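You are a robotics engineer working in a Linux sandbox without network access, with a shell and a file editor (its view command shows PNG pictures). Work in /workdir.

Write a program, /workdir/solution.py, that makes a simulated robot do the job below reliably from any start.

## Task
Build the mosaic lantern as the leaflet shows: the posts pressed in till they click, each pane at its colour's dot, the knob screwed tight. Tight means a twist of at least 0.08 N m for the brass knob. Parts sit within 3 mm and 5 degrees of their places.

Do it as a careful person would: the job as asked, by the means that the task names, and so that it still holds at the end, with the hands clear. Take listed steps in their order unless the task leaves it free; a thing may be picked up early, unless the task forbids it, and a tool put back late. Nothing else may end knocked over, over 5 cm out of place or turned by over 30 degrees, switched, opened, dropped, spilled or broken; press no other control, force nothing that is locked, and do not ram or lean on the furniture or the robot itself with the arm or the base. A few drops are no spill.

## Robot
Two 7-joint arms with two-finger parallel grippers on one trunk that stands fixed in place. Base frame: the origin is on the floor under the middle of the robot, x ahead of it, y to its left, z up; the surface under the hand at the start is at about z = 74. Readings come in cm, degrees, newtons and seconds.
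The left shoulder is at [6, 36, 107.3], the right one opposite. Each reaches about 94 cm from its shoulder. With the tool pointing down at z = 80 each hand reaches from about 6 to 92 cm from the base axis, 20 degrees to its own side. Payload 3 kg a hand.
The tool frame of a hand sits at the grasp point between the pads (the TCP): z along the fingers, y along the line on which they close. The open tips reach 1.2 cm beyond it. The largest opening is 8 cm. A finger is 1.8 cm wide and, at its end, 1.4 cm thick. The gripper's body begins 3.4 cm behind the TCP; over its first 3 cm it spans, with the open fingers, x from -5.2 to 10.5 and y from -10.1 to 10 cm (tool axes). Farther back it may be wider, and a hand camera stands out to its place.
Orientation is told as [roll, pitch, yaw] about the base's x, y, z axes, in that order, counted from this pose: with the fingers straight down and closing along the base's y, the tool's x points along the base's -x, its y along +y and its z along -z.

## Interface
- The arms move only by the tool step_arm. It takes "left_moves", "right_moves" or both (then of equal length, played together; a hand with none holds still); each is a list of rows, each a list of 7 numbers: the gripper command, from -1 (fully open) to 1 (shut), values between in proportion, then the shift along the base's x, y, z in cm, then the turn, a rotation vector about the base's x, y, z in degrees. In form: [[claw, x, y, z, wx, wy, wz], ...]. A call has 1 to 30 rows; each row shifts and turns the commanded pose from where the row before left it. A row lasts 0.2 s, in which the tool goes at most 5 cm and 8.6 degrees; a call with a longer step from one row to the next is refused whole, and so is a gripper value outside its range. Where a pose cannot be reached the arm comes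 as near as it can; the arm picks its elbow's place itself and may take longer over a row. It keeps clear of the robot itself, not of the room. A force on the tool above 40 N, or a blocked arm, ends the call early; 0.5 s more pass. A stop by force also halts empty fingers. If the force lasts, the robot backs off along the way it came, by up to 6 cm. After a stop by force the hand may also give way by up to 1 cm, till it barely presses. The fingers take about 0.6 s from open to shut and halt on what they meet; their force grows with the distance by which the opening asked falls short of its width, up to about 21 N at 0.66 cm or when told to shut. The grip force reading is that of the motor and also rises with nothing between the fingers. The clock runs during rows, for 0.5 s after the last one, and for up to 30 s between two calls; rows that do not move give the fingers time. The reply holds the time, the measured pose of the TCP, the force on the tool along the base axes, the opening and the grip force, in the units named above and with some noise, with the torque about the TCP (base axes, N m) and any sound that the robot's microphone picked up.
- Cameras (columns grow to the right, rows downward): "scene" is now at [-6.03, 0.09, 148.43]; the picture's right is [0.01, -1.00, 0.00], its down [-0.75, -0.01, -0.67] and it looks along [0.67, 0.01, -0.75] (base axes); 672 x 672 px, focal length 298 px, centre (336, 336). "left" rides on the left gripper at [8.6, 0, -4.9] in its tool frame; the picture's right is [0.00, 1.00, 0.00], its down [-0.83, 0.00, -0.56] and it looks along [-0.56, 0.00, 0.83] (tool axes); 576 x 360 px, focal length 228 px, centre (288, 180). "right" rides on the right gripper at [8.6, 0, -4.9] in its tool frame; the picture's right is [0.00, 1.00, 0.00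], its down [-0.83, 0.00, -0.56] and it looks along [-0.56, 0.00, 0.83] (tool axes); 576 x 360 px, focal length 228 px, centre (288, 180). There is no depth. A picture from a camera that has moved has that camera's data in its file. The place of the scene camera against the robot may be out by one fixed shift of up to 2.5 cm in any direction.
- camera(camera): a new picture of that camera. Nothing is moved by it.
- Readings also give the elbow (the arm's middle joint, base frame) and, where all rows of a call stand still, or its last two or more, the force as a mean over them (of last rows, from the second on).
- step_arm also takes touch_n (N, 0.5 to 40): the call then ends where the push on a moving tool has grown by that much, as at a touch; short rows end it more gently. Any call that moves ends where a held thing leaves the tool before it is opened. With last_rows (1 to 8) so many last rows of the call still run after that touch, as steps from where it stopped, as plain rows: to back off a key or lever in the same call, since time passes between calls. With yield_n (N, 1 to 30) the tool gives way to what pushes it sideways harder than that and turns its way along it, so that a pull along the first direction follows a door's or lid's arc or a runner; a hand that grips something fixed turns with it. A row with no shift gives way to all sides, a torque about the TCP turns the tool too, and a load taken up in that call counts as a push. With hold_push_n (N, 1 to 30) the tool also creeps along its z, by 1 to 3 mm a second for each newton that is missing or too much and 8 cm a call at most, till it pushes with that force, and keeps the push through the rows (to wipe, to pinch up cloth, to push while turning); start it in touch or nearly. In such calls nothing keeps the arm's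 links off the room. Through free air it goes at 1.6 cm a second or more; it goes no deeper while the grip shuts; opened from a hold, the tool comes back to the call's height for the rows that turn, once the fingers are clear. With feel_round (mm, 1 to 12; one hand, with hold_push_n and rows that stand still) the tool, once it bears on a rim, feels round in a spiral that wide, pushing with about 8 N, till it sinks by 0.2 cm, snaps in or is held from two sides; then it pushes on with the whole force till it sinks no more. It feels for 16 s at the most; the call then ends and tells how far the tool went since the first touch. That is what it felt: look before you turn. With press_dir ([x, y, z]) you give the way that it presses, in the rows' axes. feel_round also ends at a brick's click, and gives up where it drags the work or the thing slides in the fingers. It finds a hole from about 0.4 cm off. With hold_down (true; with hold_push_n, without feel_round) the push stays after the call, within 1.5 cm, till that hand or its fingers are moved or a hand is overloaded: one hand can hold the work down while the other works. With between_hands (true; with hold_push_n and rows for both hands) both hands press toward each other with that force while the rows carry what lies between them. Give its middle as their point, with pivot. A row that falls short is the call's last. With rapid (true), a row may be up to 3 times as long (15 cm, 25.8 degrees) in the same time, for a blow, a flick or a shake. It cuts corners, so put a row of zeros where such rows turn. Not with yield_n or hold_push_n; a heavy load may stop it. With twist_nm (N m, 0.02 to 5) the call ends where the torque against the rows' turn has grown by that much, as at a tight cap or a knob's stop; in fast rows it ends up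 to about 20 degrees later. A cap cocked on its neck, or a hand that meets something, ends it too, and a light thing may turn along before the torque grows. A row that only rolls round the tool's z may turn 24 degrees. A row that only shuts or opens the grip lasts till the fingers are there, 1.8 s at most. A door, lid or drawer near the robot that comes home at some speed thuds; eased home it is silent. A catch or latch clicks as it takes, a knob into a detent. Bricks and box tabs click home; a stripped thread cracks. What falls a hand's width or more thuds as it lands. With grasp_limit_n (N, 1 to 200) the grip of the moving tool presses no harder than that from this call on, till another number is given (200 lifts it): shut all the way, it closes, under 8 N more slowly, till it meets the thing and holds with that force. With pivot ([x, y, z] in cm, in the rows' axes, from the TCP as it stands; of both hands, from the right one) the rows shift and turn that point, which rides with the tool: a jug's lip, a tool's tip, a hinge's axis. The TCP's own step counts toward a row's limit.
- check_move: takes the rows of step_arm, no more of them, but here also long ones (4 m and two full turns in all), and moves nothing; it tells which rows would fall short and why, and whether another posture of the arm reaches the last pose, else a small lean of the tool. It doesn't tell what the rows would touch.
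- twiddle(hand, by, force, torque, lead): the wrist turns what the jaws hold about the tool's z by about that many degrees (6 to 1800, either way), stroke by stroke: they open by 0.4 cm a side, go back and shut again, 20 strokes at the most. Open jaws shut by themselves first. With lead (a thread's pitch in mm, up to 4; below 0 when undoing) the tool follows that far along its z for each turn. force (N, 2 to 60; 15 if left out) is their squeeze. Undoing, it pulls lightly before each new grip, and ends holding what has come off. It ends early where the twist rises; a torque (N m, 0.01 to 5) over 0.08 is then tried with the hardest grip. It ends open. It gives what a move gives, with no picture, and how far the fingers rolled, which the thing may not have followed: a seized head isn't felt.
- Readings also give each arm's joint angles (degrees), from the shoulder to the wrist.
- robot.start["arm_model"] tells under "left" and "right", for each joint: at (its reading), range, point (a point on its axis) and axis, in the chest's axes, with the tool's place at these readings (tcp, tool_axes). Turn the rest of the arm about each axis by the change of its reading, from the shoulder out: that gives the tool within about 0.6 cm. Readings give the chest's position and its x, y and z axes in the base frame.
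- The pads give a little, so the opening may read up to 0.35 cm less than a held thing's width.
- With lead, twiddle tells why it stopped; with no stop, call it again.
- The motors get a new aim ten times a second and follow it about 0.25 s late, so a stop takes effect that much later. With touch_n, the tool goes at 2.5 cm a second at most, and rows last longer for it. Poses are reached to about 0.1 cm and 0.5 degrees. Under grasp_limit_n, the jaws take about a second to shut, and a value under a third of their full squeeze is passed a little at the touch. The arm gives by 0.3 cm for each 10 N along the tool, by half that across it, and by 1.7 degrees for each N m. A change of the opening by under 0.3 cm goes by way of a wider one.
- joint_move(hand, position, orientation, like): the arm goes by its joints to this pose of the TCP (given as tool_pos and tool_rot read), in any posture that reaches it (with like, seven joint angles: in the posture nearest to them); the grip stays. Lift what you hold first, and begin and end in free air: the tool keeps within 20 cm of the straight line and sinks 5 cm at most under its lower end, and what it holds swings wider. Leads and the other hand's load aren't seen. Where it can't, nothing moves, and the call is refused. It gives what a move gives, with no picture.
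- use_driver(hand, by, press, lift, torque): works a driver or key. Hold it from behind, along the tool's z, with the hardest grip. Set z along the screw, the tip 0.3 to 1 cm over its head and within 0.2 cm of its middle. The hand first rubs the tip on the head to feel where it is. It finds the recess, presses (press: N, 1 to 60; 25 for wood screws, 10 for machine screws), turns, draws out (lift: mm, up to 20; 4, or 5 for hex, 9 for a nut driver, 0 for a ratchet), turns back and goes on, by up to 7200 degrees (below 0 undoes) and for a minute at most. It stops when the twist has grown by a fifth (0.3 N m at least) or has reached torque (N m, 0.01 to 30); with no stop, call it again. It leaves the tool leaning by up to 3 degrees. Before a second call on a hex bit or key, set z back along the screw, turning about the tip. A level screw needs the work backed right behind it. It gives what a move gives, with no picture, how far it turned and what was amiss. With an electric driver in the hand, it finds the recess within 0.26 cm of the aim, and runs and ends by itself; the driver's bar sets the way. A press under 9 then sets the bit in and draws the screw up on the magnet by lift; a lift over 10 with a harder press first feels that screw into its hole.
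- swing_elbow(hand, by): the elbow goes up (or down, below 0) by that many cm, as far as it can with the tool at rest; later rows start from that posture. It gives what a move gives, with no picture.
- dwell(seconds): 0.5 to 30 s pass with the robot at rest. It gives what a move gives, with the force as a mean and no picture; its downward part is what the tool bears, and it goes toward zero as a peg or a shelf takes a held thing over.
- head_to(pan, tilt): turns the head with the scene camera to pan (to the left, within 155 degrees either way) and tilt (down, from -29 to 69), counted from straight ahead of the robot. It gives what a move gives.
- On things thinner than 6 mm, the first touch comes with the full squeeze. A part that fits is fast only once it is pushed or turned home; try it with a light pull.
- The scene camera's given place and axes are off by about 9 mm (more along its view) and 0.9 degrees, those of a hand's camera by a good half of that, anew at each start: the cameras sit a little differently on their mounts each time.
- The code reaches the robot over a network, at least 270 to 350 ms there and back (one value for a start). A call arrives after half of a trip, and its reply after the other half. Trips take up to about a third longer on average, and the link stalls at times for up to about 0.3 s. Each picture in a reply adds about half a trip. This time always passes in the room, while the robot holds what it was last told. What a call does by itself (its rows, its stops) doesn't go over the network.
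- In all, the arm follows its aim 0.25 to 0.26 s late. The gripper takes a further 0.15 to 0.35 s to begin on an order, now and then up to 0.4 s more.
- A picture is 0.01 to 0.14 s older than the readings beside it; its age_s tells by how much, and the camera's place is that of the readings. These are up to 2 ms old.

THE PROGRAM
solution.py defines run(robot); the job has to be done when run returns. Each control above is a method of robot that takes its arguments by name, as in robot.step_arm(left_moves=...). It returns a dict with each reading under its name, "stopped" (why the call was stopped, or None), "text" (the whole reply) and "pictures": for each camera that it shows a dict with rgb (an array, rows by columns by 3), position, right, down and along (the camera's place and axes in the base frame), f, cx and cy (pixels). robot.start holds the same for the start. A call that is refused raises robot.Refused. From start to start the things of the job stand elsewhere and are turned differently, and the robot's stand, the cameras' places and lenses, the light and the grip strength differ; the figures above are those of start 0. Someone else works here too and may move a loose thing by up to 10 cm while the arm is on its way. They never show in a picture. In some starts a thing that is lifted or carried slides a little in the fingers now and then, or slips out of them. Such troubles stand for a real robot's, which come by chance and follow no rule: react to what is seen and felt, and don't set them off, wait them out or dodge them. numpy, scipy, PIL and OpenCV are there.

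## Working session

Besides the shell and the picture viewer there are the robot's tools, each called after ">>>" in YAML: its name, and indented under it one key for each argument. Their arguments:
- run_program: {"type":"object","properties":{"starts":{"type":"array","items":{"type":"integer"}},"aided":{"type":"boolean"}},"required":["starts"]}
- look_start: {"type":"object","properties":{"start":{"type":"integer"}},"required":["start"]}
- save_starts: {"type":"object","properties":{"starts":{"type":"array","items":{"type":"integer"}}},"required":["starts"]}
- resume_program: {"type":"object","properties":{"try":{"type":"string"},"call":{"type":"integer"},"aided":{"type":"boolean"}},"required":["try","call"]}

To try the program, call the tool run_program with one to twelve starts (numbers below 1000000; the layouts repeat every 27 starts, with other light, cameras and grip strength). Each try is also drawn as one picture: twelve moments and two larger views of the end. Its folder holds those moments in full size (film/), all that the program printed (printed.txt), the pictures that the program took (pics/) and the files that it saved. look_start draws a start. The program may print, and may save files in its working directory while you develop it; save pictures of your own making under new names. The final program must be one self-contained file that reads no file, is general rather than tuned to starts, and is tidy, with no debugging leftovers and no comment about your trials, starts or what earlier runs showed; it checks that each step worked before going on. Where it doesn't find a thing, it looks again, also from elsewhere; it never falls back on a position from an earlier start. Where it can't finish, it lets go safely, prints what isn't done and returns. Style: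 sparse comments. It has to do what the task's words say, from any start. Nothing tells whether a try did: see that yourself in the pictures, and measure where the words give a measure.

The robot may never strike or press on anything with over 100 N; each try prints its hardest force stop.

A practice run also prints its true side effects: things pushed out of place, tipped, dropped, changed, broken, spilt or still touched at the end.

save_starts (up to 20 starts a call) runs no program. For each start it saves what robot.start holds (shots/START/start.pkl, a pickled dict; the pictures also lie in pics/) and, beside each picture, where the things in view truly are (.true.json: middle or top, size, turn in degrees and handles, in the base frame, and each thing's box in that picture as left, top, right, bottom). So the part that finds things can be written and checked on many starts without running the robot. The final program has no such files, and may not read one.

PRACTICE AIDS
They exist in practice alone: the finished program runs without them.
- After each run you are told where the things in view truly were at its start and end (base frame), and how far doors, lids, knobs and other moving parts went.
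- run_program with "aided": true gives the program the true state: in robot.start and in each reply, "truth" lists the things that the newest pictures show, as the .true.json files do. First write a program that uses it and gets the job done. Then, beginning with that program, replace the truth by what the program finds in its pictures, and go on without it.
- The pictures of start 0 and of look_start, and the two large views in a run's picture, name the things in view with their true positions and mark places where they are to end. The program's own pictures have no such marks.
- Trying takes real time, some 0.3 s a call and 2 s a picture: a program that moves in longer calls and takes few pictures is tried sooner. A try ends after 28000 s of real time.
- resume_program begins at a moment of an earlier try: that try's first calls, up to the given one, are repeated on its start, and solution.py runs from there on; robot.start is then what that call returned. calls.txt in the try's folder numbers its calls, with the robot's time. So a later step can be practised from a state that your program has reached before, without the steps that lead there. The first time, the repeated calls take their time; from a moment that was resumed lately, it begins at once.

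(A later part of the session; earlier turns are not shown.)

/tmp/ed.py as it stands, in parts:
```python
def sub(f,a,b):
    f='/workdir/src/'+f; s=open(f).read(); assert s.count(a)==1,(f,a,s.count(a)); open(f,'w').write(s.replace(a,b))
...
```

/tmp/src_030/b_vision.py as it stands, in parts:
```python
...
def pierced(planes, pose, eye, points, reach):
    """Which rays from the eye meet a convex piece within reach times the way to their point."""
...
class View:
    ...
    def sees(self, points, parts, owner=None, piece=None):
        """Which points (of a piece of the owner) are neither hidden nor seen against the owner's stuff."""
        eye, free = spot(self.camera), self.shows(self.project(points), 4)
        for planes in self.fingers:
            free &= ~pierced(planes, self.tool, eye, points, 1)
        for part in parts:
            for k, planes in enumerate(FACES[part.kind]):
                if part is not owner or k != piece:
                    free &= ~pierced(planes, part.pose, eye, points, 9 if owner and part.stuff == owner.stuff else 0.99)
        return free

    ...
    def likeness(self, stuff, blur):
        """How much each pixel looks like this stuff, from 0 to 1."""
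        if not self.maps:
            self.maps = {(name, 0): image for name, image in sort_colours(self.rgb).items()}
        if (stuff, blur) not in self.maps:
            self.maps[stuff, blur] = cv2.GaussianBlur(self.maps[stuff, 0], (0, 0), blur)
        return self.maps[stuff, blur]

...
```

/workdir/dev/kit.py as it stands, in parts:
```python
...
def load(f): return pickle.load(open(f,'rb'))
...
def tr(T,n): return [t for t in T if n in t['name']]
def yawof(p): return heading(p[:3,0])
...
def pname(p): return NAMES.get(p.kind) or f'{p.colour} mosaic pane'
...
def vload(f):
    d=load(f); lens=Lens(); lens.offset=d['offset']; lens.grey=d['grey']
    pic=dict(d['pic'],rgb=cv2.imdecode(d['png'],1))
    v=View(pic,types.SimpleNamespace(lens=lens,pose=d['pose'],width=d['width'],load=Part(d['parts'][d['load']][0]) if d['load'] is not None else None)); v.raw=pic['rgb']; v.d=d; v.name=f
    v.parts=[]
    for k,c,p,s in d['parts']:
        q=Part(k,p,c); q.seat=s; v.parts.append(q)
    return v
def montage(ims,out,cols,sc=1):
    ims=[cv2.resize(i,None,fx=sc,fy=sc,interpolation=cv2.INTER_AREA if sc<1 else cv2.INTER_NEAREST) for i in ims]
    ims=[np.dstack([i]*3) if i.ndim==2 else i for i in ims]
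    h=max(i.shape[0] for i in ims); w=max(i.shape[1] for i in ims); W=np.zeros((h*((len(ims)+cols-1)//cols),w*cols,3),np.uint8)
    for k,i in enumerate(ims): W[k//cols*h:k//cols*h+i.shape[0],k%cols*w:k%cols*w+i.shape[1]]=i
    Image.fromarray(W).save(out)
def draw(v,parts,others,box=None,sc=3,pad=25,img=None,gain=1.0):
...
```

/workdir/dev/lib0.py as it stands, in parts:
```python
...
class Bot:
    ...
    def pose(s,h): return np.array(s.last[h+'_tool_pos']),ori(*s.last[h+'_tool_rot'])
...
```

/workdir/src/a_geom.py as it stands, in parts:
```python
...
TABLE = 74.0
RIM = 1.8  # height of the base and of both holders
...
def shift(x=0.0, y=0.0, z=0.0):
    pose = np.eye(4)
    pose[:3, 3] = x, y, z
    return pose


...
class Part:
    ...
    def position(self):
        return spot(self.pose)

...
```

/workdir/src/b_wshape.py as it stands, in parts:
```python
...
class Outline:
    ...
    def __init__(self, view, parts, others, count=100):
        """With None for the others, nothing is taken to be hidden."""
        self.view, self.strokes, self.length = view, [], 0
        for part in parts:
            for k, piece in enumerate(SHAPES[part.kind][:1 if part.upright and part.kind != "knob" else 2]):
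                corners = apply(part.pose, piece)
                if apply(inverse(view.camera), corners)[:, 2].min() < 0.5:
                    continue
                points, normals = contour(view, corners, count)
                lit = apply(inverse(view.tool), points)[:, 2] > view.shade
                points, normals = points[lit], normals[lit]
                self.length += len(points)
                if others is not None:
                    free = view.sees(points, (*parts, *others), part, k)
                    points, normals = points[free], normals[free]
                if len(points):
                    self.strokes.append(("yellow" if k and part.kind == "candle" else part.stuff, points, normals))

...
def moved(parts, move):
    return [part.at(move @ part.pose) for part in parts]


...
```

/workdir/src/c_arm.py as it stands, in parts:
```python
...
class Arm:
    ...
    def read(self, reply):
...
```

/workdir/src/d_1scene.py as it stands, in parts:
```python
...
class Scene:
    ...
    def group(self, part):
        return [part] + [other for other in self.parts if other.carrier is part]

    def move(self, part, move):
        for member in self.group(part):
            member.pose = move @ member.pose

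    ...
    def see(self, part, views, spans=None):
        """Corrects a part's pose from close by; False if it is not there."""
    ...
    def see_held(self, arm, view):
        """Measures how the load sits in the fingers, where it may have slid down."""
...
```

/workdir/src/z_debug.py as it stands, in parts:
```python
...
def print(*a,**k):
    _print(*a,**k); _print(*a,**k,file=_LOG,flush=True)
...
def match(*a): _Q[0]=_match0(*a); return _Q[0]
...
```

```bash
cd /workdir; cat dev/kit.py dev/pv.py dev/res.py dev/x_cont.py dev/x_job.py; ls runs | tail -30
```

```text
import sys,json,pickle,glob,time,os,types
from PIL import Image, ImageDraw
for f in ('a_geom','b_vision','b_wshape','c_arm','d_1scene'):
    if os.path.exists(f'/workdir/src/{f}.py'): exec(compile(open(f'/workdir/src/{f}.py').read(),f'/workdir/src/{f}.py','exec'))
np.set_printoptions(suppress=True,linewidth=200,precision=3)
def load(f): return pickle.load(open(f,'rb'))
def mkarm(read,h):
    read=dict(read); read.setdefault('text',''); read.setdefault('stopped',None)
    return Arm(types.SimpleNamespace(start=read),h)
def startviews(s):
    d=load(f'/workdir/shots/{s}/start.pkl'); out=[]
    for h in('left','right'):
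        a=mkarm(d,h)
        if abs(a.pose[1,3])<50: out.append(View(d['pictures'][h],a))
    return out
def starttruth(s):
    T={}
    for c in ['scene','left','right']:
        for t in json.load(open(f'/workdir/shots/{s}/pics/000_{c}.true.json'))['things']: T[(t['name'],tuple(t['centre']))]=t
    return list(T.values())
def tr(T,n): return [t for t in T if n in t['name']]
def yawof(p): return heading(p[:3,0])
NAMES={'base':'lantern base','candle':'pillar candle','roof':'lantern roof','knob':'brass knob','post':'brass post','holder':'post holder','rack':'pane holder'}
def pname(p): return NAMES.get(p.kind) or f'{p.colour} mosaic pane'
def tpose(t):
    dy=90 if 'lantern' in t['name'] else 0
    return shift(t['centre'][0],t['centre'][1],t['centre'][2]-t['size'][2]/2)@turn(z=t['yaw']+dy)
def vload(f):
    d=load(f); lens=Lens(); lens.offset=d['offset']; lens.grey=d['grey']
    pic=dict(d['pic'],rgb=cv2.imdecode(d['png'],1))
    v=View(pic,types.SimpleNamespace(lens=lens,pose=d['pose'],width=d['width'],load=Part(d['parts'][d['load']][0]) if d['load'] is not None else None)); v.raw=pic['rgb']; v.d=d; v.name=f
    v.parts=[]
    for k,c,p,s in d['parts']:
        q=Part(k,p,c); q.seat=s; v.parts.append(q)
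    return v
def montage(ims,out,cols,sc=1):
    ims=[cv2.resize(i,None,fx=sc,fy=sc,interpolation=cv2.INTER_AREA if sc<1 else cv2.INTER_NEAREST) for i in ims]
    ims=[np.dstack([i]*3) if i.ndim==2 else i for i in ims]
    h=max(i.shape[0] for i in ims); w=max(i.shape[1] for i in ims); W=np.zeros((h*((len(ims)+cols-1)//cols),w*cols,3),np.uint8)
    for k,i in enumerate(ims): W[k//cols*h:k//cols*h+i.shape[0],k%cols*w:k%cols*w+i.shape[1]]=i
    Image.fromarray(W).save(out)
def draw(v,parts,others,box=None,sc=3,pad=25,img=None,gain=1.0):
    o=Outline(v,parts,others or [Part('knob',shift(0,0,0))],160); im=(v.rgb*150*gain).clip(0,255).astype(np.uint8) if img is None else np.dstack([(img*255).astype(np.uint8)]*3)
    px=np.concatenate([v.project(p) for _,p,_ in o.strokes]) if o.strokes else np.array([[288,180.]])
    c=(px.min(0)+px.max(0))/2; h=np.array(box) /2 if box else np.ptp(px,axis=0)/2+pad
    x0,y0=(c-h).astype(int); w,hh=(2*h).astype(int)
    M=np.float32([[sc,0,(-x0+.5)*sc-.5],[0,sc,(-y0+.5)*sc-.5]]); im=cv2.warpAffine(im,M,(int(w*sc),int(hh*sc)),flags=cv2.INTER_CUBIC)
    for p in px@M[:,:2].T+M[:,2]: cv2.circle(im,tuple((p*16).astype(int)),12,(255,0,0),-1,cv2.LINE_AA,4)
    return np.ascontiguousarray(im[::-1,::-1])
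import sys,pickle,cv2,numpy as np
from PIL import Image, ImageDraw
out,cols,sc=sys.argv[1],int(sys.argv[2]),float(sys.argv[3]); ims=[]
for f in sys.argv[4:]:
    im=Image.fromarray(cv2.imdecode(pickle.load(open(f,'rb'))['png'],1)).rotate(180); im=im.resize((int(im.width*sc),int(im.height*sc)),Image.LANCZOS)
    ImageDraw.Draw(im).text((3,3),f.replace('runs/',''),fill=(255,255,0)); ims.append(im)
w,h=ims[0].size; W=Image.new('RGB',(w*cols,h*((len(ims)+cols-1)//cols)))
for i,im in enumerate(ims): W.paste(im,((i%cols)*w,(i//cols)*h))
W.save(out)
# res.py pklfile test.py : solution = debug build + saved state + test
import sys,pickle,base64,subprocess
d=pickle.load(open(sys.argv[1],'rb')); d.pop('png'); d.pop('truth')
s=f'''
_STATE=_pk.loads(__import__('base64').b64decode({base64.b64encode(pickle.dumps(d))!r}))
def restore(robot):
    job=Job(robot); job.colours=_STATE['colours']
    for a in job.arms: a.lens.offset,a.lens.grey=_STATE['lenses'][a.hand]; a.opening=a.width
    for p,(k,c,pose,car) in zip(job.parts,_STATE['parts']): p.colour,p.pose,p.carrier=c,pose,job.parts[car] if car is not None else None
    return job
'''+open(sys.argv[2]).read()
open('/tmp/extra.py','w').write(s); subprocess.run(['./build.sh','debug','/tmp/extra.py'])
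def run(robot):
    job=restore(robot); job.mark_mat(); job.mat=(np.array(_MAT[0]),np.array(_MAT[1]))
    for p in job.posts+job.panes:
        c=job.holder if p.kind=='post' else job.rack; seats=HOLDER_HOLES if p.kind=='post' else RACK_SLOTS
        used=[q.position for q in job.parts if q.carrier is c]
        p.origin=(c,inverse(c.pose)@levelled(p.pose) if p.carrier is c else max(seats,key=lambda h:min([gap(spot(c.pose@h),u) for u in used]+[99])))
        if not p.carrier: p.fallen=True
    for p in (job.candle,job.knob,job.roof):
        if not p.carrier and (p.position[2]>TABLE+.3 or lean(p.pose)>1): p.fallen=True
    for _ in range(_STEPS):
        try: job.step()
        except Trouble as t:
            print('T',t)
            if isinstance(t,Lost): t.part.fallen,t.part.carrier=True,None
        if not any(p.fallen for p in job.parts) and not any(a.load for a in job.arms): break
    if any(map(job.fitted,job.panes)) and not job.fitted(job.roof): job.straighten()
    print(_now(),len(job.waiting())); job.finish()

# dev only: let go on purpose after a number of carried rows
_ARMED={}
_play0=Arm.play
def _play(self,rows,**guard):
    if self.load and self.load in _ARMED and not guard:
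        k=_ARMED[self.load]
        if k<len(rows):
            del _ARMED[self.load]; print('   DROP',_now(),self.load,'row',k,'from',spot(self.pose).round(1))
            rows=list(rows[:k+5])+[[0]*6]*(k+5-len(rows)); claw=1-(self.width+1.6)/4
            moves=[[1.0 if i<k else claw,*map(float,r)] for i,r in enumerate(rows)]
            self.robot.step_arm(**{self.hand+'_moves':moves[-30:]})
            rows=[[0]*6]*3
        else: _ARMED[self.load]-=len(rows)
    return _play0(self,rows,**guard)
Arm.play=_play
_PLAN={}
_take0=Hands.take
def _take(self,part,*a):
    if not _PLAN:
        rng=_PLAN['rng']=np.random.default_rng(int(self.base.position[0]*1e5)%100000)
        for p in [self.posts[rng.integers(6)],*[self.panes[i] for i in rng.choice(6,2,replace=False)],[self.candle,self.knob,self.roof][rng.integers(3)]]: _PLAN[p]=int(rng.integers(2,13))
    arm=_take0(self,part,*a)
    if part in _PLAN: _ARMED[part]=_PLAN.pop(part)
    return arm
Hands.take=_take
_insert0=Hands.enter
def _enter(self,arm,*a):
    _ARMED.pop(arm.load,None); return _insert0(self,arm,*a)
Hands.enter=_enter
023_start23
024_start20
025_start20
026_start20
027_start21
028_start21
029_start21
030_start24
030_start25
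030_start26
030_start27
030_start28
030_start29
030_start30
030_start31
030_start32
030_start33
031_start21
032_start21
033_start20
033_start22
033_start24
033_start25
034_start20
035_start24
035_start25
035_start26
035_start27
035_start28
035_start29
```

```bash
cd /workdir; grep -h -i "rolled" runs/023_start16/log.txt | cut -c1-900 | head; grep -h "twiddle" runs/023_start16/calls.txt | head
```

```text
785.9 r fit_knob<attempt p[65.13, -1.6, 91.71] r[-0.4, -0.5, -65.7] F[0.4, -0.4, -0.3] w3.82 j4 94.0 j7 95.5 fingers rolled: 1010.0 strokes: 7
849.8 r fit_knob<attempt p[65.09, -1.56, 91.46] r[-0.8, 0.2, -96.8] F[0.3, 0.0, 0.6] w3.83 j4 93.8 j7 118.8 fingers rolled: 930.0 strokes: 6
886.7 r fit_knob<attempt p[65.08, -1.51, 91.42] r[0.7, 0.0, 87.1] F[-0.2, 0.4, 0.6] w3.83 j4 93.8 j7 -50.6 fingers rolled: 210.0 strokes: 4 stopped: the twist at the wrist rose to the torque asked for
349 785.9 s twiddle
350 849.8 s twiddle
351 886.7 s twiddle
```

```bash
cd /workdir; grep -n "PIC 2[0-9] " runs/035_start28/log.txt; awk '$1>170 && $1<285 || /^   /' runs/035_start28/log.txt | sed -n '1,1p' >/dev/null; n=$(grep -n "PIC 22 " runs/035_start28/log.txt | cut -d: -f1); sed -n "$n,+42p" runs/035_start28/log.txt | cut -c1-230
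```

```text
79:   PIC 20 reach_for
90:   PIC 21 inspect
102:   PIC 22 reach_for
113:   PIC 23 inspect
167:   PIC 24 inspect
195:   PIC 25 reach_for
210:   PIC 26 circle
212:   PIC 27 circle
214:   PIC 28 circle
216:   PIC 29 circle
   PIC 22 reach_for
   see 173.3 holder True q0.80 [-0.01  0.02  0.  ] lean 0.0 
   see 173.3 post True q0.71 [-0.06  0.03  0.  ] lean 0.0 ERR [-0.01  0.    0.05] tilt 0.0/0
175.2 l _play<close_in<reach_for<take p[65.69, 18.31, 86.87] r[0.1, 0.0, -23.4] F[-0.3, -0.2, 0.7] M T[0.02, -0.02, 0.02] w2.43 j4 109.8 j7 11.9 
178.0 l _play<close_in<reach_for<take p[65.62, 18.56, 82.6] r[-0.3, -0.1, -23.4] F[-0.1, 0.5, 0.6] M T[-0.02, -0.02, -0.03] w2.43 j4 109.7 j7 13.2 
179.2 l _play<settle<close_in<reach_for p[65.69, 18.53, 82.62] r[-0.3, -0.1, -23.4] F[-0.5, -0.3, -0.2] M T[-0.01, 0.02, -0.05] w2.43 j4 109.5 j7 13.2 
180.7 l _play<jaws<grip<take p[65.69, 18.54, 82.63] r[-0.3, -0.1, -23.4] F[-0.2, 0.5, 0.1] M[0.13, -0.19, -0.09] T[0.04, 0.01, -0.02] w1.05 j4 109.5 j7 13.2 
182.3 l _play<draw_out<take<_take p[65.69, 18.46, 85.08] r[-0.3, -0.1, -23.4] F[0.3, 0.4, -0.6] M T[0.0, 0.01, 0.04] w1.05 j4 110.0 j7 12.0 
184.2 l weigh<draw_out<take<_take p[65.69, 18.46, 85.07] r[-0.3, -0.1, -23.4] F[-0.1, 0.1, -0.5] M[-0.05, -0.04, -0.28] T[0.0, 0.0, 0.02] w1.05 j4 110.0 j7 12.0 
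   weigh post 0.28
188.1 l _play<travel<views_from<inspect p[66.17, -4.33, 97.97] r[-0.2, 0.0, -27.0] F[0.3, 0.1, 0.2] M[0.37, -0.25, -0.33] T[0.02, -0.01, 0.02] w1.04 j4 78.0 j7 21.0 
   PIC 23 inspect
   held 188.1 post True q0.74 [ 0.   -0.02 -1.1 ] ERR [-0.1   0.01  1.69] tilt 0.1/0
   dots 188.1 True [6.6204e+01 1.5000e-02 7.4000e+01] 3.28 ERR [-0.09 -0.06  0.  ] tilt 0.0/0
190.7 l _play<enter<_enter<insert p[66.42, -5.93, 88.96] r[-0.2, 0.0, -26.5] F[-0.2, 0.2, -1.2] M T[0.0, 0.03, 0.02] w1.04 j4 77.1 j7 24.1 
191.9 l _play<settle<enter<_enter p[66.51, -6.04, 88.87] r[-0.2, 0.0, -26.5] F[-0.6, 1.0, -0.2] M T[-0.03, 0.0, -0.02] w1.04 j4 76.6 j7 24.0 
194.6 l _play<enter<_enter<insert p[66.64, -5.93, 85.39] r[-0.6, -0.1, -26.6] F[-3.3, 1.9, 3.4] M T[-0.02, 0.01, 0.02] w1.04 j4 76.8 j7 24.0 heard: snap
195.8 l _play<settle<enter<_enter p[66.59, -5.96, 85.39] r[-0.6, -0.3, -26.6] F[-1.7, -0.5, 3.8] M T[0.03, 0.0, -0.02] w1.04 j4 77.0 j7 24.1 
197.1 l _play<settle<enter<_enter p[66.57, -5.95, 85.42] r[-0.7, -0.5, -26.6] F[0.7, -2.5, 7.1] M T[-0.01, 0.0, -0.03] w1.04 j4 77.4 j7 24.2 
198.3 l _play<settle<enter<_enter p[66.56, -5.95, 85.42] r[-0.7, -0.5, -26.6] F[0.6, -3.7, 8.5] M T[0.03, -0.03, -0.03] w1.04 j4 77.4 j7 24.2 
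199.6 l _play<settle<enter<_enter p[66.55, -5.93, 85.42] r[-0.8, -0.7, -26.6] F[2.0, -4.9, 9.3] M T[-0.07, -0.03, -0.01] w1.04 j4 77.8 j7 24.3 
200.8 l _play<settle<enter<_enter p[66.54, -5.94, 85.37] r[-0.2, -0.5, -26.7] F[1.8, -4.0, 12.4] M T[-0.04, -0.05, 0.0] w1.04 j4 77.4 j7 24.4 
202.1 l _play<settle<enter<_enter p[66.49, -5.89, 85.24] r[-0.2, -0.5, -26.7] F[2.2, -3.9, 12.4] M T[0.01, -0.02, 0.04] w1.04 j4 77.5 j7 24.4 
205.2 l _play<enter<_enter<insert p[66.49, -5.9, 84.33] r[-0.1, -0.6, -26.7] F[-0.2, -0.6, 0.8] M T[-0.05, -0.03, -0.02] w1.04 j4 77.7 j7 24.6 stopped in row 11 (left hand): TOUCH
207.4 l _play<enter<_enter<insert p[66.5, -5.92, 84.33] r[-0.1, -0.6, -26.7] F[-0.7, 0.2, 0.5] M T[0.01, -0.06, 0.01] w1.04 j4 77.7 j7 24.5 stopped in row 7 (left hand): TOUCH
209.6 l _play<enter<_enter<insert p[66.47, -5.92, 84.33] r[-0.1, -0.7, -26.7] F[-0.1, 0.4, -0.2] M T[0.0, -0.05, -0.01] w1.04 j4 77.8 j7 24.5 stopped in row 7 (left hand): TOUCH
   enter 209.6 post False [-0.06  0.02  0.6 ]
211.0 l _play<insert<fit_post p[66.47, -5.9, 84.71] r[-0.4, -0.7, -26.7] F[0.0, 0.4, -5.3] M[-0.36, 0.31, -5.18] T[-0.21, 0.01, 0.01] w1.04 j4 78.0 j7 24.2 
212.5 l _play<enter<_enter<insert p[66.61, -5.94, 85.28] r[-0.5, -0.1, -26.6] F[0.7, 0.0, -5.8] M T[-0.25, 0.04, 0.02] w1.04 j4 76.9 j7 23.7 
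213.7 l _play<settle<enter<_enter p[66.64, -5.81, 85.3] r[-0.4, 0.0, -26.6] F[0.2, -1.2, -4.5] M T[-0.2, 0.03, -0.02] w1.04 j4 76.9 j7 23.6 
217.4 l _play<enter<_enter<insert p[66.63, -5.83, 84.36] r[-0.2, 0.0, -26.7] F[0.2, -2.4, -0.3] M T[-0.03, -0.04, 0.01] w1.03 j4 76.8 j7 23.8 stopped in row 15 (left hand): TOUCH
219.7 l _play<enter<_enter<insert p[66.63, -5.84, 84.35] r[-0.1, 0.0, -26.7] F[-0.9, -0.5, 1.1] M T[-0.01, 0.02, 0.01] w1.03 j4 76.7 j7 23.7 stopped in row 7 (left hand): TOUCH
222.0 l _play<enter<_enter<insert p[66.63, -5.83, 84.35] r[-0.1, 0.0, -26.7] F[-1.3, -2.9, -0.4] M T[-0.06, -0.09, -0.04] w1.03 j4 76.8 j7 23.6 stopped in row 8 (left hand): TOUCH
   enter 222.0 post False [0.05 0.   0.62]
223.5 l _play<insert<fit_post p[66.62, -5.68, 84.78] r[-0.4, 0.0, -26.6] F[0.0, 0.8, -5.6] M[-0.13, 0.38, -5.25] T[-0.17, 0.04, 0.0] w1.03 j4 77.2 j7 23.4 
224.9 l _play<enter<_enter<insert p[66.45, -6.04, 85.17] r[-0.4, 0.0, -26.6] F[0.3, -1.3, -5.0] M T[-0.18, 0.02, 0.01] w1.04 j4 77.0 j7 23.6 
228.5 l _play<enter<_enter<insert p[66.48, -6.23, 84.36] r[-0.2, 0.0, -26.7] F[0.1, -1.7, -1.4] M T[0.01, -0.02, -0.01] w1.03 j4 76.5 j7 23.7 stopped in row 14 (left hand): TOUCH
230.9 l _play<enter<_enter<insert p[66.48, -6.23, 84.35] r[-0.1, 0.0, -26.7] F[0.0, -2.6, 0.0] M T[-0.09, -0.09, 0.01] w1.03 j4 76.4 j7 23.6 stopped in row 7 (left hand): TOUCH
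233.1 l _play<enter<_enter<insert p[66.48, -6.22, 84.35] r[-0.1, 0.0, -26.7] F[-0.9, -2.1, 0.3] M T[-0.06, -0.06, 0.03] w1.03 j4 76.4 j7 23.6 stopped in row 7 (left hand): TOUCH
   enter 233.1 post False [ 0.   -0.18  0.62]
234.5 l _play<insert<fit_post p[66.56, -6.04, 84.67] r[-0.4, 0.0, -26.6] F[-0.1, 0.3, -5.5] M[-0.25, 0.26, -4.75] T[-0.18, 0.02, -0.01] w1.03 j4 76.7 j7 23.3 
235.9 l _play<enter<_enter<insert p[66.37, -5.93, 85.4] r[0.2, -0.3, -26.6] F[-0.2, -0.6, -4.5] M T[-0.29, 0.07, 0.0] w1.05 j4 77.9 j7 23.8 
237.3 l _play<settle<enter<_enter p[66.32, -5.94, 85.4] r[0.2, -0.2, -26.6] F[0.8, -1.2, -3.5] M T[-0.24, 0.06, 0.01] w1.04 j4 77.9 j7 23.8 
```

```bash
cd /workdir; cat > /tmp/t.py <<'E'
exec(open('/workdir/dev/kit.py').read())
v=vload('runs/035_start28/v023_inspect.pkl'); d=v.d; part=v.parts[d['load']]; others=[p for p in v.parts if p is not part and p.pose is not None]
ims=[]
for s in (0,1.1,2.8):
    ims.append(draw(v,moved([part],shift(z=-s)),others,box=(110,110),sc=4))
ims.append(draw(v,moved([part],shift(z=-2.8)),others,box=(110,110),sc=4,img=v.likeness('yellow',0)))
montage(ims,'/tmp/a.png',4)
for s in np.arange(0,3.6,.2): print(round(s,1),round(match([v],moved([part],shift(z=-s)),others),2),end=' | ')
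E
python /tmp/t.py
```

```text
0.0 0.73 | 0.2 0.73 | 0.4 0.72 | 0.6 0.72 | 0.8 0.72 | 1.0 0.72 | 1.2 0.72 | 1.4 0.71 | 1.6 0.71 | 1.8 0.7 | 2.0 0.7 | 2.2 0.7 | 2.4 0.7 | 2.6 0.69 | 2.8 0.69 | 3.0 0.68 | 3.2 0.66 | 3.4 0.65 | 
```

View /tmp/a.png

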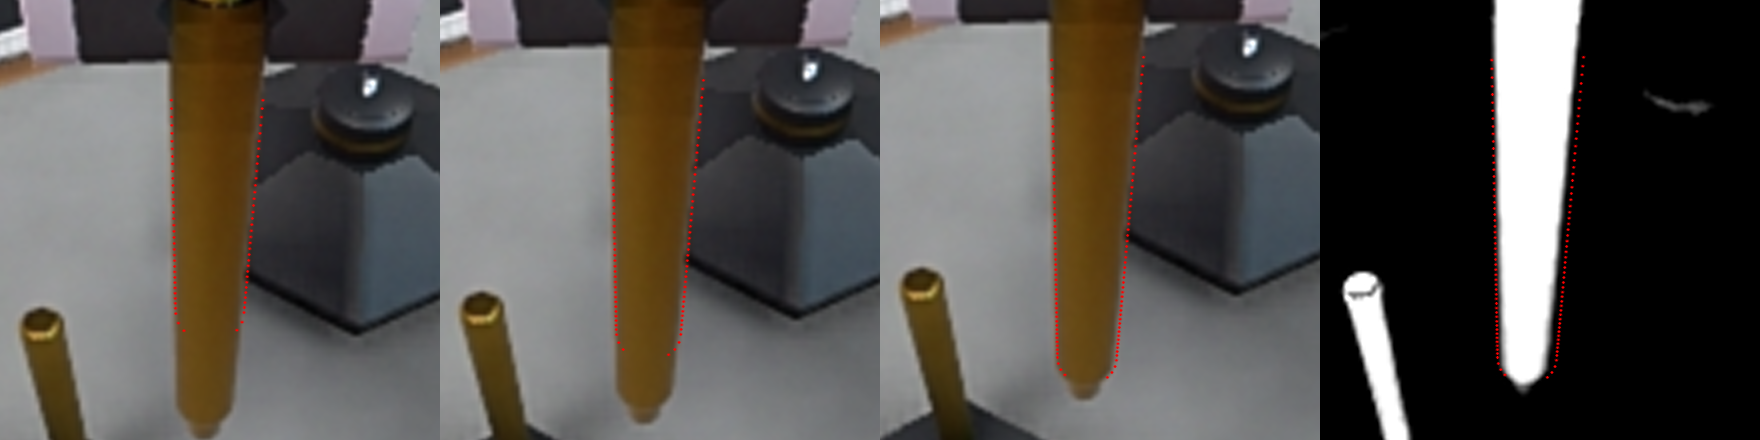

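```bash
cd /workdir; cp -r src /tmp/src_035; cat > /tmp/e.py <<'E'
exec(open('/workdir/dev/ed.py').read())
sub('src/b_vision.py','''                    free &= ~pierced(planes, part.pose, eye, points, 9 if owner and part.stuff == owner.stuff else 0.99)''',
'''                    alike = owner and part.stuff == owner.stuff and not (part is owner and part.kind == "post")
                    free &= ~pierced(planes, part.pose, eye, points, 9 if alike else 0.99)''')
sub('src/b_wshape.py','''SHAPES[part.kind][:1 if part.upright and part.kind != "knob" else 2]''','''SHAPES[part.kind][:1 if part.upright and (part.stuff != "yellow" or part.lowest < TABLE + RIM and part.kind == "post") else 2]''')
E
cat > dev/t_held2.py <<'E'
exec(open('/workdir/dev/kit.py').read())
kind=sys.argv[1]; rng=np.random.default_rng(0); E=[]
for f in sorted(glob.glob('runs/023*/v*_inspect.pkl')+glob.glob('runs/035*/v*_inspect.pkl')):
    d=load(f)
    if d['load'] is None or d['parts'][d['load']][0]!=kind or not d['truth']: continue
    v=vload(f); part=v.parts[d['load']]; s=Scene(); s.parts=v.parts
    ts=[t for t in d['truth'] if t['name']==pname(part)]
    if not ts: continue
    t=min(ts,key=lambda t:np.linalg.norm(t['centre']-part.middle)); z=t['centre'][2]-t['size'][2]/2
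    if np.linalg.norm(t['centre']-part.middle)>4: continue
    p0=part.pose.copy(); row=[]
    for up in (0,1.2,2.6):
        part.pose=shift(z=(z-p0[2,3]+up) if up else 0)@p0
        arm=types.SimpleNamespace(load=part,pose=v.tool,hold=None)
        ok=s.see_held(arm,v); row.append(part.position[2]-z if ok else np.nan)
    E.append(row)
    if not (np.abs(row)<.45).all(): print(f,np.round(row,2),'slide',round(p0[2,3]-z,2))
E=np.array(E); print(len(E),np.nanmean(E,0),np.nanstd(E,0))
E
python dev/t_held2.py post | tail -15; python /tmp/e.py; echo ---; python dev/t_held2.py post | tail -15
```

```text
runs/035_start28/v023_inspect.pkl [ 1.69 -0.06  1.79] slide 2.79
runs/035_start28/v024_inspect.pkl [0.66 1.7  3.1 ] slide 0.66
86 [0.017 0.02  0.058] [0.201 0.2   0.39 ]
---
runs/035_start28/v023_inspect.pkl [ 1.69 -0.06  1.79] slide 2.79
runs/035_start28/v024_inspect.pkl [0.66 1.7  3.1 ] slide 0.66
86 [0.017 0.02  0.058] [0.201 0.2   0.39 ]Traceback (most recent call last):
  File "/tmp/e.py", line 2, in <module>
    sub('src/b_vision.py','''                    free &= ~pierced(planes, part.pose, eye, points, 9 if owner and part.stuff == owner.stuff else 0.99)''',
    ~~~^^^^^^^^^^^^^^^^^^^^^^^^^^^^^^^^^^^^^^^^^^^^^^^^^^^^^^^^^^^^^^^^^^^^^^^^^^^^^^^^^^^^^^^^^^^^^^^^^^^^^^^^^^^^^^^^^^^^^^^^^^^^^^^^^^^^^^^^^^^^^^^^^^
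    '''                    alike = owner and part.stuff == owner.stuff and not (part is owner and part.kind == "post")
    ^^^^^^^^^^^^^^^^^^^^^^^^^^^^^^^^^^^^^^^^^^^^^^^^^^^^^^^^^^^^^^^^^^^^^^^^^^^^^^^^^^^^^^^^^^^^^^^^^^^^^^^^^^^^^^^^^^
                        free &= ~pierced(planes, part.pose, eye, points, 9 if alike else 0.99)''')
                        ^^^^^^^^^^^^^^^^^^^^^^^^^^^^^^^^^^^^^^^^^^^^^^^^^^^^^^^^^^^^^^^^^^^^^^^^^^
  File "<string>", line 2, in sub
FileNotFoundError: [Errno 2] No such file or directory: '/workdir/src/src/b_vision.py'
```

```bash
cd /workdir; cat dev/ed.py; sed -i "s#'src/#'#" /tmp/e.py; python /tmp/e.py; echo ---; python dev/t_held2.py post | tail -15; python dev/t_held2.py pane | tail; python dev/t_held2.py candle | tail -5; python dev/t_held2.py knob | tail -5;  python dev/t_held2.py roof | tail -5
```

```text
def sub(f,a,b):
    f='/workdir/src/'+f; s=open(f).read(); assert s.count(a)==1,(f,a,s.count(a)); open(f,'w').write(s.replace(a,b))
def between(f,start,end,new):
    f='/workdir/src/'+f; s=open(f).read(); assert s.count(start)==1,(start,s.count(start)); i=s.index(start); j=s.index(end,i+1) if end else len(s); open(f,'w').write(s[:i]+new+s[j:])
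---
runs/035_start28/v024_inspect.pkl [0.66 1.7  2.6 ] slide 0.66
86 [-0.001  0.072  0.082] [0.087 0.193 0.284]
runs/023_start20/v052_inspect.pkl [0.51 0.63 0.62] slide 0.01
runs/023_start20/v053_inspect.pkl [0.5  1.2  0.79] slide 0.5
runs/023_start20/v054_inspect.pkl [0.46 0.39 0.36] slide 0.46
runs/023_start20/v055_inspect.pkl [0.43 0.51 0.52] slide 0.43
69 [0.03  0.088 0.081] [0.122 0.19  0.161]
14 [0.016 0.029 0.029] [0.038 0.056 0.054]
0 nan nan
runs/023_start18/v076_inspect.pkl [-0.02  0.     nan] slide 0.03
runs/023_start18/v078_inspect.pkl [-0.07  0.     nan] slide 0.36
runs/023_start19/v078_inspect.pkl [-0.05 -0.    1.4 ] slide 0.01
runs/023_start23/v076_inspect.pkl [-0.08  0.     nan] slide -0.01
6 [-0.055 -0.     1.4  ] [0.021 0.    0.   ]/workdir/dev/t_held2.py:18: RuntimeWarning: Mean of empty slice
  E=np.array(E); print(len(E),np.nanmean(E,0),np.nanstd(E,0))
numpy/lib/_nanfunctions_impl.py:2015: RuntimeWarning: Degrees of freedom <= 0 for slice.
  var = nanvar(a, axis=axis, dtype=dtype, out=out, ddof=ddof,
```

```bash
cd /workdir; grep -ho "heard: .*" runs/*/log.txt | sed 's/stopped.*//' | sort | uniq -c; grep "heard" runs/035_start28/log.txt | cut -c1-60,130-260 | head -5; cat > dev/t_base.py <<'E'
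exec(open('/workdir/dev/kit.py').read())
rng=np.random.default_rng(0)
def scene(v):
    s=Scene(); 
    for p,q in zip(s.parts,v.parts): p.pose,p.colour,p.carrier=q.pose,q.colour,(s.parts[q.seat] if q.seat is not None else None)
    s.colours=v.d['colours']; return s
E=[]
for f in sorted(glob.glob('runs/035_start24/v10[3-9]_inspect.pkl'))+sorted(glob.glob('runs/023*/v*_straighten.pkl'))[::4]:
    v=vload(f); s=scene(v); t=tr(v.d['truth'],'lantern base')
    if not t: continue
    t=t[0]; s.move(s.base,shift(*rng.uniform(-.4,.4,2)))
    ok=s.see(s.base,[v]); e=s.base.position[:2]-t['centre'][:2]; dy=(yawof(s.base.pose)-t['yaw']-90+30)%60-30
    E.append([*e,dy]); print(f,ok,e.round(2),round(dy,1),len(s.group(s.base)))
print(np.std(E,0),np.mean(E,0))
E
python dev/t_base.py
```

```text
      1 heard: pop
     40 heard: snap
    187 heard: snap 
      5 heard: thud
      3 heard: thud 
      1 heard: thud, thud
167.2 l _play<enter<_enter<insert p[71.53, -2.66, 82.66] r[066.7 j7 18.0 heard: snap stopped in row 16 (left hand): TOUCH
194.6 l _play<enter<_enter<insert p[66.64, -5.93, 85.39] r[-6.8 j7 24.0 heard: snap
272.4 l _play<travel<views_from<inspect p[66.19, -4.39, 98.0 0.02, 0.03] w1.06 j4 78.2 j7 19.5 heard: pop
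405.3 l _play<enter<_enter<insert p[73.13, 1.94, 82.71] r[0.0.9 j7 -2.8 heard: snap stopped in row 17 (left hand): TOUCH
477.8 l _play<enter<_enter<insert p[62.97, -4.47, 82.6] r[0..3 j7 -5.5 heard: snap stopped in row 16 (left hand): TOUCH
runs/035_start24/v103_inspect.pkl True [0.08 0.03] -0.3 14
runs/035_start24/v104_inspect.pkl True [-0.02 -0.03] -0.3 14
runs/035_start24/v105_inspect.pkl True [0.1  0.06] -0.3 14
runs/035_start24/v108_inspect.pkl True [0.05 0.04] -0.4 14
runs/035_start24/v109_inspect.pkl True [0.02 0.03] -0.4 14
runs/023_start16/v036_straighten.pkl True [-0.02 -0.05] 0.2 9
runs/023_start16/v048_straighten.pkl True [-0.04 -0.04] 0.1 11
runs/023_start16/v062_straighten.pkl True [-0.   -0.03] 0.1 14
runs/023_start17/v046_straighten.pkl True [0.02 0.04] 0.3 11
runs/023_start17/v058_straighten.pkl True [ 0.04 -0.  ] 0.3 13
runs/023_start18/v035_straighten.pkl True [ 0.03 -0.02] -0.3 9
runs/023_start18/v045_straighten.pkl True [0.02 0.  ] -0.3 10
runs/023_start18/v055_straighten.pkl True [-0.02 -0.02] -0.4 11
runs/023_start18/v067_straighten.pkl True [-0.01 -0.03] -0.6 13
runs/023_start19/v039_straighten.pkl True [-0.05  0.09] 0.0 10
runs/023_start19/v055_straighten.pkl True [-0.    0.05] -0.3 14
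runs/023_start19/v063_straighten.pkl True [-0.04  0.05] -0.1 14
runs/023_start19/v071_straighten.pkl True [-0.01  0.07] -0.1 14
runs/023_start20/v041_straighten.pkl True [-0.02 -0.01] -0.3 10
runs/023_start20/v049_straighten.pkl True [-0.01 -0.06] -0.2 10
runs/023_start22/v047_straighten.pkl True [-0.04 -0.06] 0.2 12
runs/023_start22/v057_straighten.pkl True [-0.02  0.01] 0.4 13
runs/023_start22/v065_straighten.pkl True [-0.01 -0.04] 0.1 13
runs/023_start22/v073_straighten.pkl True [-0.01 -0.03] 0.2 13
runs/023_start23/v043_straighten.pkl True [0.06 0.05] -0.6 10
runs/023_start23/v053_straighten.pkl True [0.02 0.07] -0.6 11
runs/023_start23/v065_straighten.pkl True [0.04 0.04] -0.3 13
[0.036 0.043 0.289] [ 0.006  0.008 -0.137]
```

```bash
cd /workdir; grep -B2 -h "above 40\|over 40\|force stop\|blocked" runs/035_start2*/log.txt | cut -c1-250 | head -20; grep -n "no room" -B12 runs/035_start27/log.txt | cut -c1-200 | head -40
```

```text
509-   plan purple pane 11.0 left put down slant 0 at [0.  0.  3.5]
510-860.9 l _play<get_clear<rescue p[74.94, 12.26, 97.66] r[-0.1, 0.2, -136.0] F[0.0, 0.2, 0.2] M T[-0.02, 0.02, -0.03] w8.0 j4 76.7 j7 -105.8 
511-866.8 l _play<travel<rescue p[75.55, 17.32, 84.81] r[-0.2, -0.1, 18.3] F[0.7, -0.5, 0.3] M[-0.1, 0.23, -0.58] T[0.01, -0.01, 0.01] w5.7 j4 84.2 j7 36.1 
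512-870.6 l _play<rescue p[75.8, 17.8, 78.51] r[0.1, -0.2, 18.4] F[-0.8, 0.6, 0.9] M[-0.03, -0.19, -0.21] T[-0.01, 0.02, 0.01] w5.7 j4 82.0 j7 36.0 
513-871.9 l _play<settle<rescue p[75.79, 17.7, 78.52] r[0.1, -0.2, 18.4] F[-0.6, -1.2, -0.3] M T[0.01, -0.02, -0.01] w5.7 j4 81.9 j7 36.1 
514-873.1 l _play<settle<rescue p[75.67, 17.62, 78.53] r[0.1, -0.2, 18.4] F[-0.2, 1.5, -0.4] M T[-0.01, -0.02, 0.05] w5.7 j4 82.2 j7 36.2 
515-876.5 l _play<rescue p[75.64, 17.71, 75.96] r[0.1, -0.2, 18.4] F[0.6, -0.3, 0.3] M[0.3, 0.0, 0.23] T[0.03, -0.01, -0.01] w5.7 j4 81.1 j7 36.2 
516-878.6 l _play<jaws<grip<rescue p[75.64, 17.71, 75.97] r[0.1, -0.2, 18.4] F[-0.7, 0.2, -0.1] M[0.06, 0.33, -0.1] T[0.0, 0.0, -0.02] w4.31 j4 81.1 j7 36.2 
517-880.2 l _play<draw_out<rescue p[75.68, 17.65, 78.39] r[0.1, -0.2, 18.4] F[0.2, -0.9, -0.2] M T[-0.01, -0.03, -0.02] w4.31 j4 82.2 j7 36.1 
518-882.0 l weigh<draw_out<rescue p[75.7, 17.67, 78.43] r[0.1, -0.2, 18.4] F[0.2, -0.1, 0.2] M[0.01, -0.03, -0.32] T[0.03, -0.03, 0.04] w4.31 j4 82.2 j7 36.1 
519-   weigh purple pane 0.32
520-884.1 l _play<rescue p[75.61, 17.76, 85.47] r[0.1, -0.2, 18.4] F[0.9, -0.4, -0.4] M T[-0.02, 0.04, 0.02] w4.31 j4 84.3 j7 36.5 
521:Trouble: there is no room to put the purple pane down
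522:Trouble: there is no room to put the purple pane down
523:Trouble: there is no room to put the purple pane down
524:Trouble: there is no room to put the purple pane down
525:Trouble: there is no room to put the purple pane down
```

```bash
cd /workdir; grep -h "STOP" runs/035_start2*/printed.txt | head;  grep -h -B3 "stopped in row" runs/035_start2*/log.txt | grep -A0 "put_down\|rescue" | cut -c1-220 | head -30; sed -n 495,509p runs/035_start27/log.txt | cut -c1-150
```

```text
!!STOP 718.0 _play<put_down<rescue stopped in row 14 (left hand): the force on the tool passed its limit at 40 N (the readings are from after the stop); the commanded pose is now the me
!!STOP 1082.8 _play<draw_out<rescue stopped in row 4 (left hand): the held thing left the tool; the commanded pose is now the measured one
312.3 l _play<rescue p[79.73, 14.94, 84.94] r[0.1, -0.2, -64.5] F[-0.2, 0.2, -0.1] M T[0.02, 0.02, 0.0] w0.94 j4 63.6 j7 -31.5 
317.8 l _play<travel<put_down<rescue p[61.92, 13.97, 78.78] r[0.0, 0.0, -30.0] F[0.1, 0.8, -1.2] M[0.43, 0.11, -0.83] T[-0.01, 0.02, 0.02] w0.94 j4 112.0 j7 20.4 
321.6 l _play<put_down<rescue p[62.13, 14.03, 75.39] r[0.0, -0.1, -30.0] F[0.0, 0.2, 0.4] M T[-0.04, -0.06, -0.03] w0.94 j4 109.9 j7 21.5 stopped in row 14 (left hand): TOUCH
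--
709.0 l _play<rescue p[75.94, 25.53, 85.56] r[-0.2, -9.9, -21.2] F[0.4, -0.4, 0.9] M T[-0.02, -0.02, -0.02] w4.32 j4 97.7 j7 -8.1 
714.5 l _play<travel<put_down<rescue p[64.15, 11.99, 79.12] r[-0.2, -20.0, -30.0] F[0.5, 0.5, -1.4] M[0.18, -0.14, -0.39] T[-0.01, 0.01, 0.01] w4.32 j4 120.9 j7 1.5 
718.0 l _play<put_down<rescue p[64.01, 12.03, 75.48] r[-0.2, -19.9, -30.0] F[0.5, 0.1, -0.8] M T[-0.01, 0.0, -0.01] w4.32 j4 119.0 j7 1.9 stopped in row 14 (left hand): the force on the tool passed its limit at 40 N (the
--
931.2 l _play<rescue p[71.05, 12.45, 84.77] r[-0.3, -0.2, -131.9] F[-1.5, 0.4, -1.0] M T[0.0, 0.02, 0.01] w4.3 j4 91.2 j7 -95.0 
938.0 l _play<travel<put_down<rescue p[61.86, 13.88, 79.05] r[0.2, 0.2, -30.4] F[-0.4, 0.0, 0.1] M[0.07, -0.04, -0.33] T[-0.01, -0.01, 0.0] w4.3 j4 114.2 j7 5.4 
941.8 l _play<put_down<rescue p[62.0, 14.04, 75.31] r[0.0, 0.0, -29.9] F[0.8, 0.2, 0.1] M T[-0.02, 0.05, 0.01] w4.3 j4 112.5 j7 6.6 stopped in row 15 (left hand): TOUCH
--
1401.2 r _play<draw_out<rescue p[73.87, -12.33, 82.62] r[4.3, 7.2, -9.9] F[0.5, -0.2, -1.8] M T[0.01, 0.01, -0.02] w3.71 j4 78.4 j7 34.7 
1403.3 r _play<rescue p[73.77, -12.29, 89.58] r[4.3, 7.2, -9.9] F[-1.0, 0.7, -2.5] M T[0.01, 0.02, -0.02] w3.71 j4 78.7 j7 34.5 
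1407.2 r _play<travel<put_down<rescue p[78.05, -18.02, 82.88] r[0.2, 0.1, 0.0] F[-0.2, 0.4, -0.9] M[-0.03, -0.24, -2.23] T[-0.02, -0.05, 0.01] w3.71 j4 74.9 j7 24.4 
1411.4 r _play<put_down<rescue p[78.12, -18.05, 79.19] r[0.0, 0.0, 0.1] F[0.6, -0.4, -0.3] M[-0.28, -0.5, 1.99] T[0.06, -0.04, -0.05] w3.71 j4 73.4 j7 24.5 stopped in row 16 (right hand): TOUCH
--
363.1 l _play<rescue p[70.47, 16.77, 84.79] r[0.0, 0.0, -56.3] F[0.5, 0.3, -0.7] M T[-0.03, 0.03, 0.02] w0.96 j4 97.2 j7 -24.0 
369.8 l _play<travel<put_down<rescue p[57.87, -19.79, 78.87] r[0.1, 0.0, -0.3] F[0.4, 0.2, -1.0] M[0.11, 0.11, -0.6] T[0.03, 0.03, 0.01] w0.96 j4 65.0 j7 57.7 
373.6 l _play<put_down<rescue p[58.09, -20.25, 75.35] r[0.1, -0.1, 0.2] F[0.0, 0.2, 0.5] M T[0.01, -0.05, -0.02] w0.96 j4 60.0 j7 57.6 stopped in row 14 (left hand): TOUCH
--
837.6 l _play<rescue p[83.62, 34.28, 86.6] r[-0.2, -0.4, -101.7] F[-0.1, 0.2, 0.2] M T[0.01, -0.03, 0.0] w4.31 j4 60.1 j7 -99.2 
845.1 l _play<travel<put_down<rescue p[65.91, -12.04, 78.81] r[0.0, 0.1, -60.4] F[-0.2, -0.5, 0.4] M[0.27, -0.06, -0.71] T[0.01, 0.02, -0.01] w4.31 j4 62.6 j7 -20.4 
848.7 l _play<put_down<rescue p[66.0, -11.99, 75.29] r[-0.2, -0.1, -60.0] F[0.8, -0.4, -0.5] M T[0.01, -0.04, 0.0] w4.31 j4 60.0 j7 -20.1 stopped in row 14 (left hand): TOUCH
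--
538.2 l _play<rescue p[75.57, 3.85, 84.84] r[-0.4, -0.2, -98.4] F[-0.1, 0.1, -0.6] M T[-0.02, 0.02, 0.03] w4.27 j4 63.7 j7 -60.0 
545.4 l _play<travel<put_down<rescue p[60.09, -19.85, 78.88] r[0.2, 0.3, 150.2] F[-1.2, -0.4, -1.6] M[0.11, -0.04, -0.65] T[0.0, -0.02, -0.02] w4.27 j4 55.5 j7 -146.7 
549.2 l _play<put_down<rescue p[59.81, -20.02, 75.32] r[-0.3, 0.1, 149.7] F[-0.7, -0.4, 0.7] M T[-0.01, -0.01, 0.0] w4.27 j4 52.2 j7 -147.7 stopped in row 15 (left hand): TOUCH
--
919.7 l _play<rescue p[72.56, 2.49, 84.81] r[0.0, -0.1, -108.2] F[-0.2, 0.5, -0.7] M T[-0.01, 0.02, -0.01] w4.25 j4 74.4 j7 -73.3 
836.9 l _play<travel<look_at<circle p[71.42, 8.28, 90.09] r[0.1, 0.1, 48.8] F[-0.6, 0.0, 0.2] M[-0.08, -0.27, -0.45] T[0.0, 0.0, 0.03] w8.0 j4 86.8 j7
   PIC 79 circle
841.0 l _play<travel<look_at<circle p[70.53, 10.85, 90.09] r[0.0, -0.1, -10.9] F[-0.2, 0.1, 0.5] M[0.49, 0.05, -0.54] T[0.01, -0.01, -0.01] w8.0 j4 92
   PIC 80 circle
845.1 l _play<travel<look_at<circle p[72.25, 12.7, 89.98] r[0.0, 0.1, -70.8] F[0.1, 0.6, 1.0] M[0.21, -0.14, -0.16] T[0.01, 0.01, -0.01] w8.0 j4 89.0 
   PIC 81 circle
849.6 l _play<travel<look_at<circle p[74.89, 12.13, 89.88] r[-0.2, 0.2, -136.0] F[0.1, -0.8, -0.2] M[0.33, -0.08, -0.52] T[-0.04, -0.02, 0.0] w8.0 j4 
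   PIC 82 circle
   see 849.6 holder True q0.71 [ 0.03  0.01 -0.  ] lean 0.0 
   see 849.6 rack True q0.55 [-0.01 -0.02  0.  ] lean 0.0 
   fallen 849.6 green pane q0.85 n4 [73.  10.4 75.3] in None ERR [-0.07  0.   -0.  ] tilt 77.2/78
   located 849.6 green pane [73.  10.4 75.3] lean 77 in None
   plan purple pane 11.0 left put down slant 0 at [0.  0.  3.5]
   plan green pane None
   plan purple pane 11.0 left put down slant 0 at [0.  0.  3.5]
```

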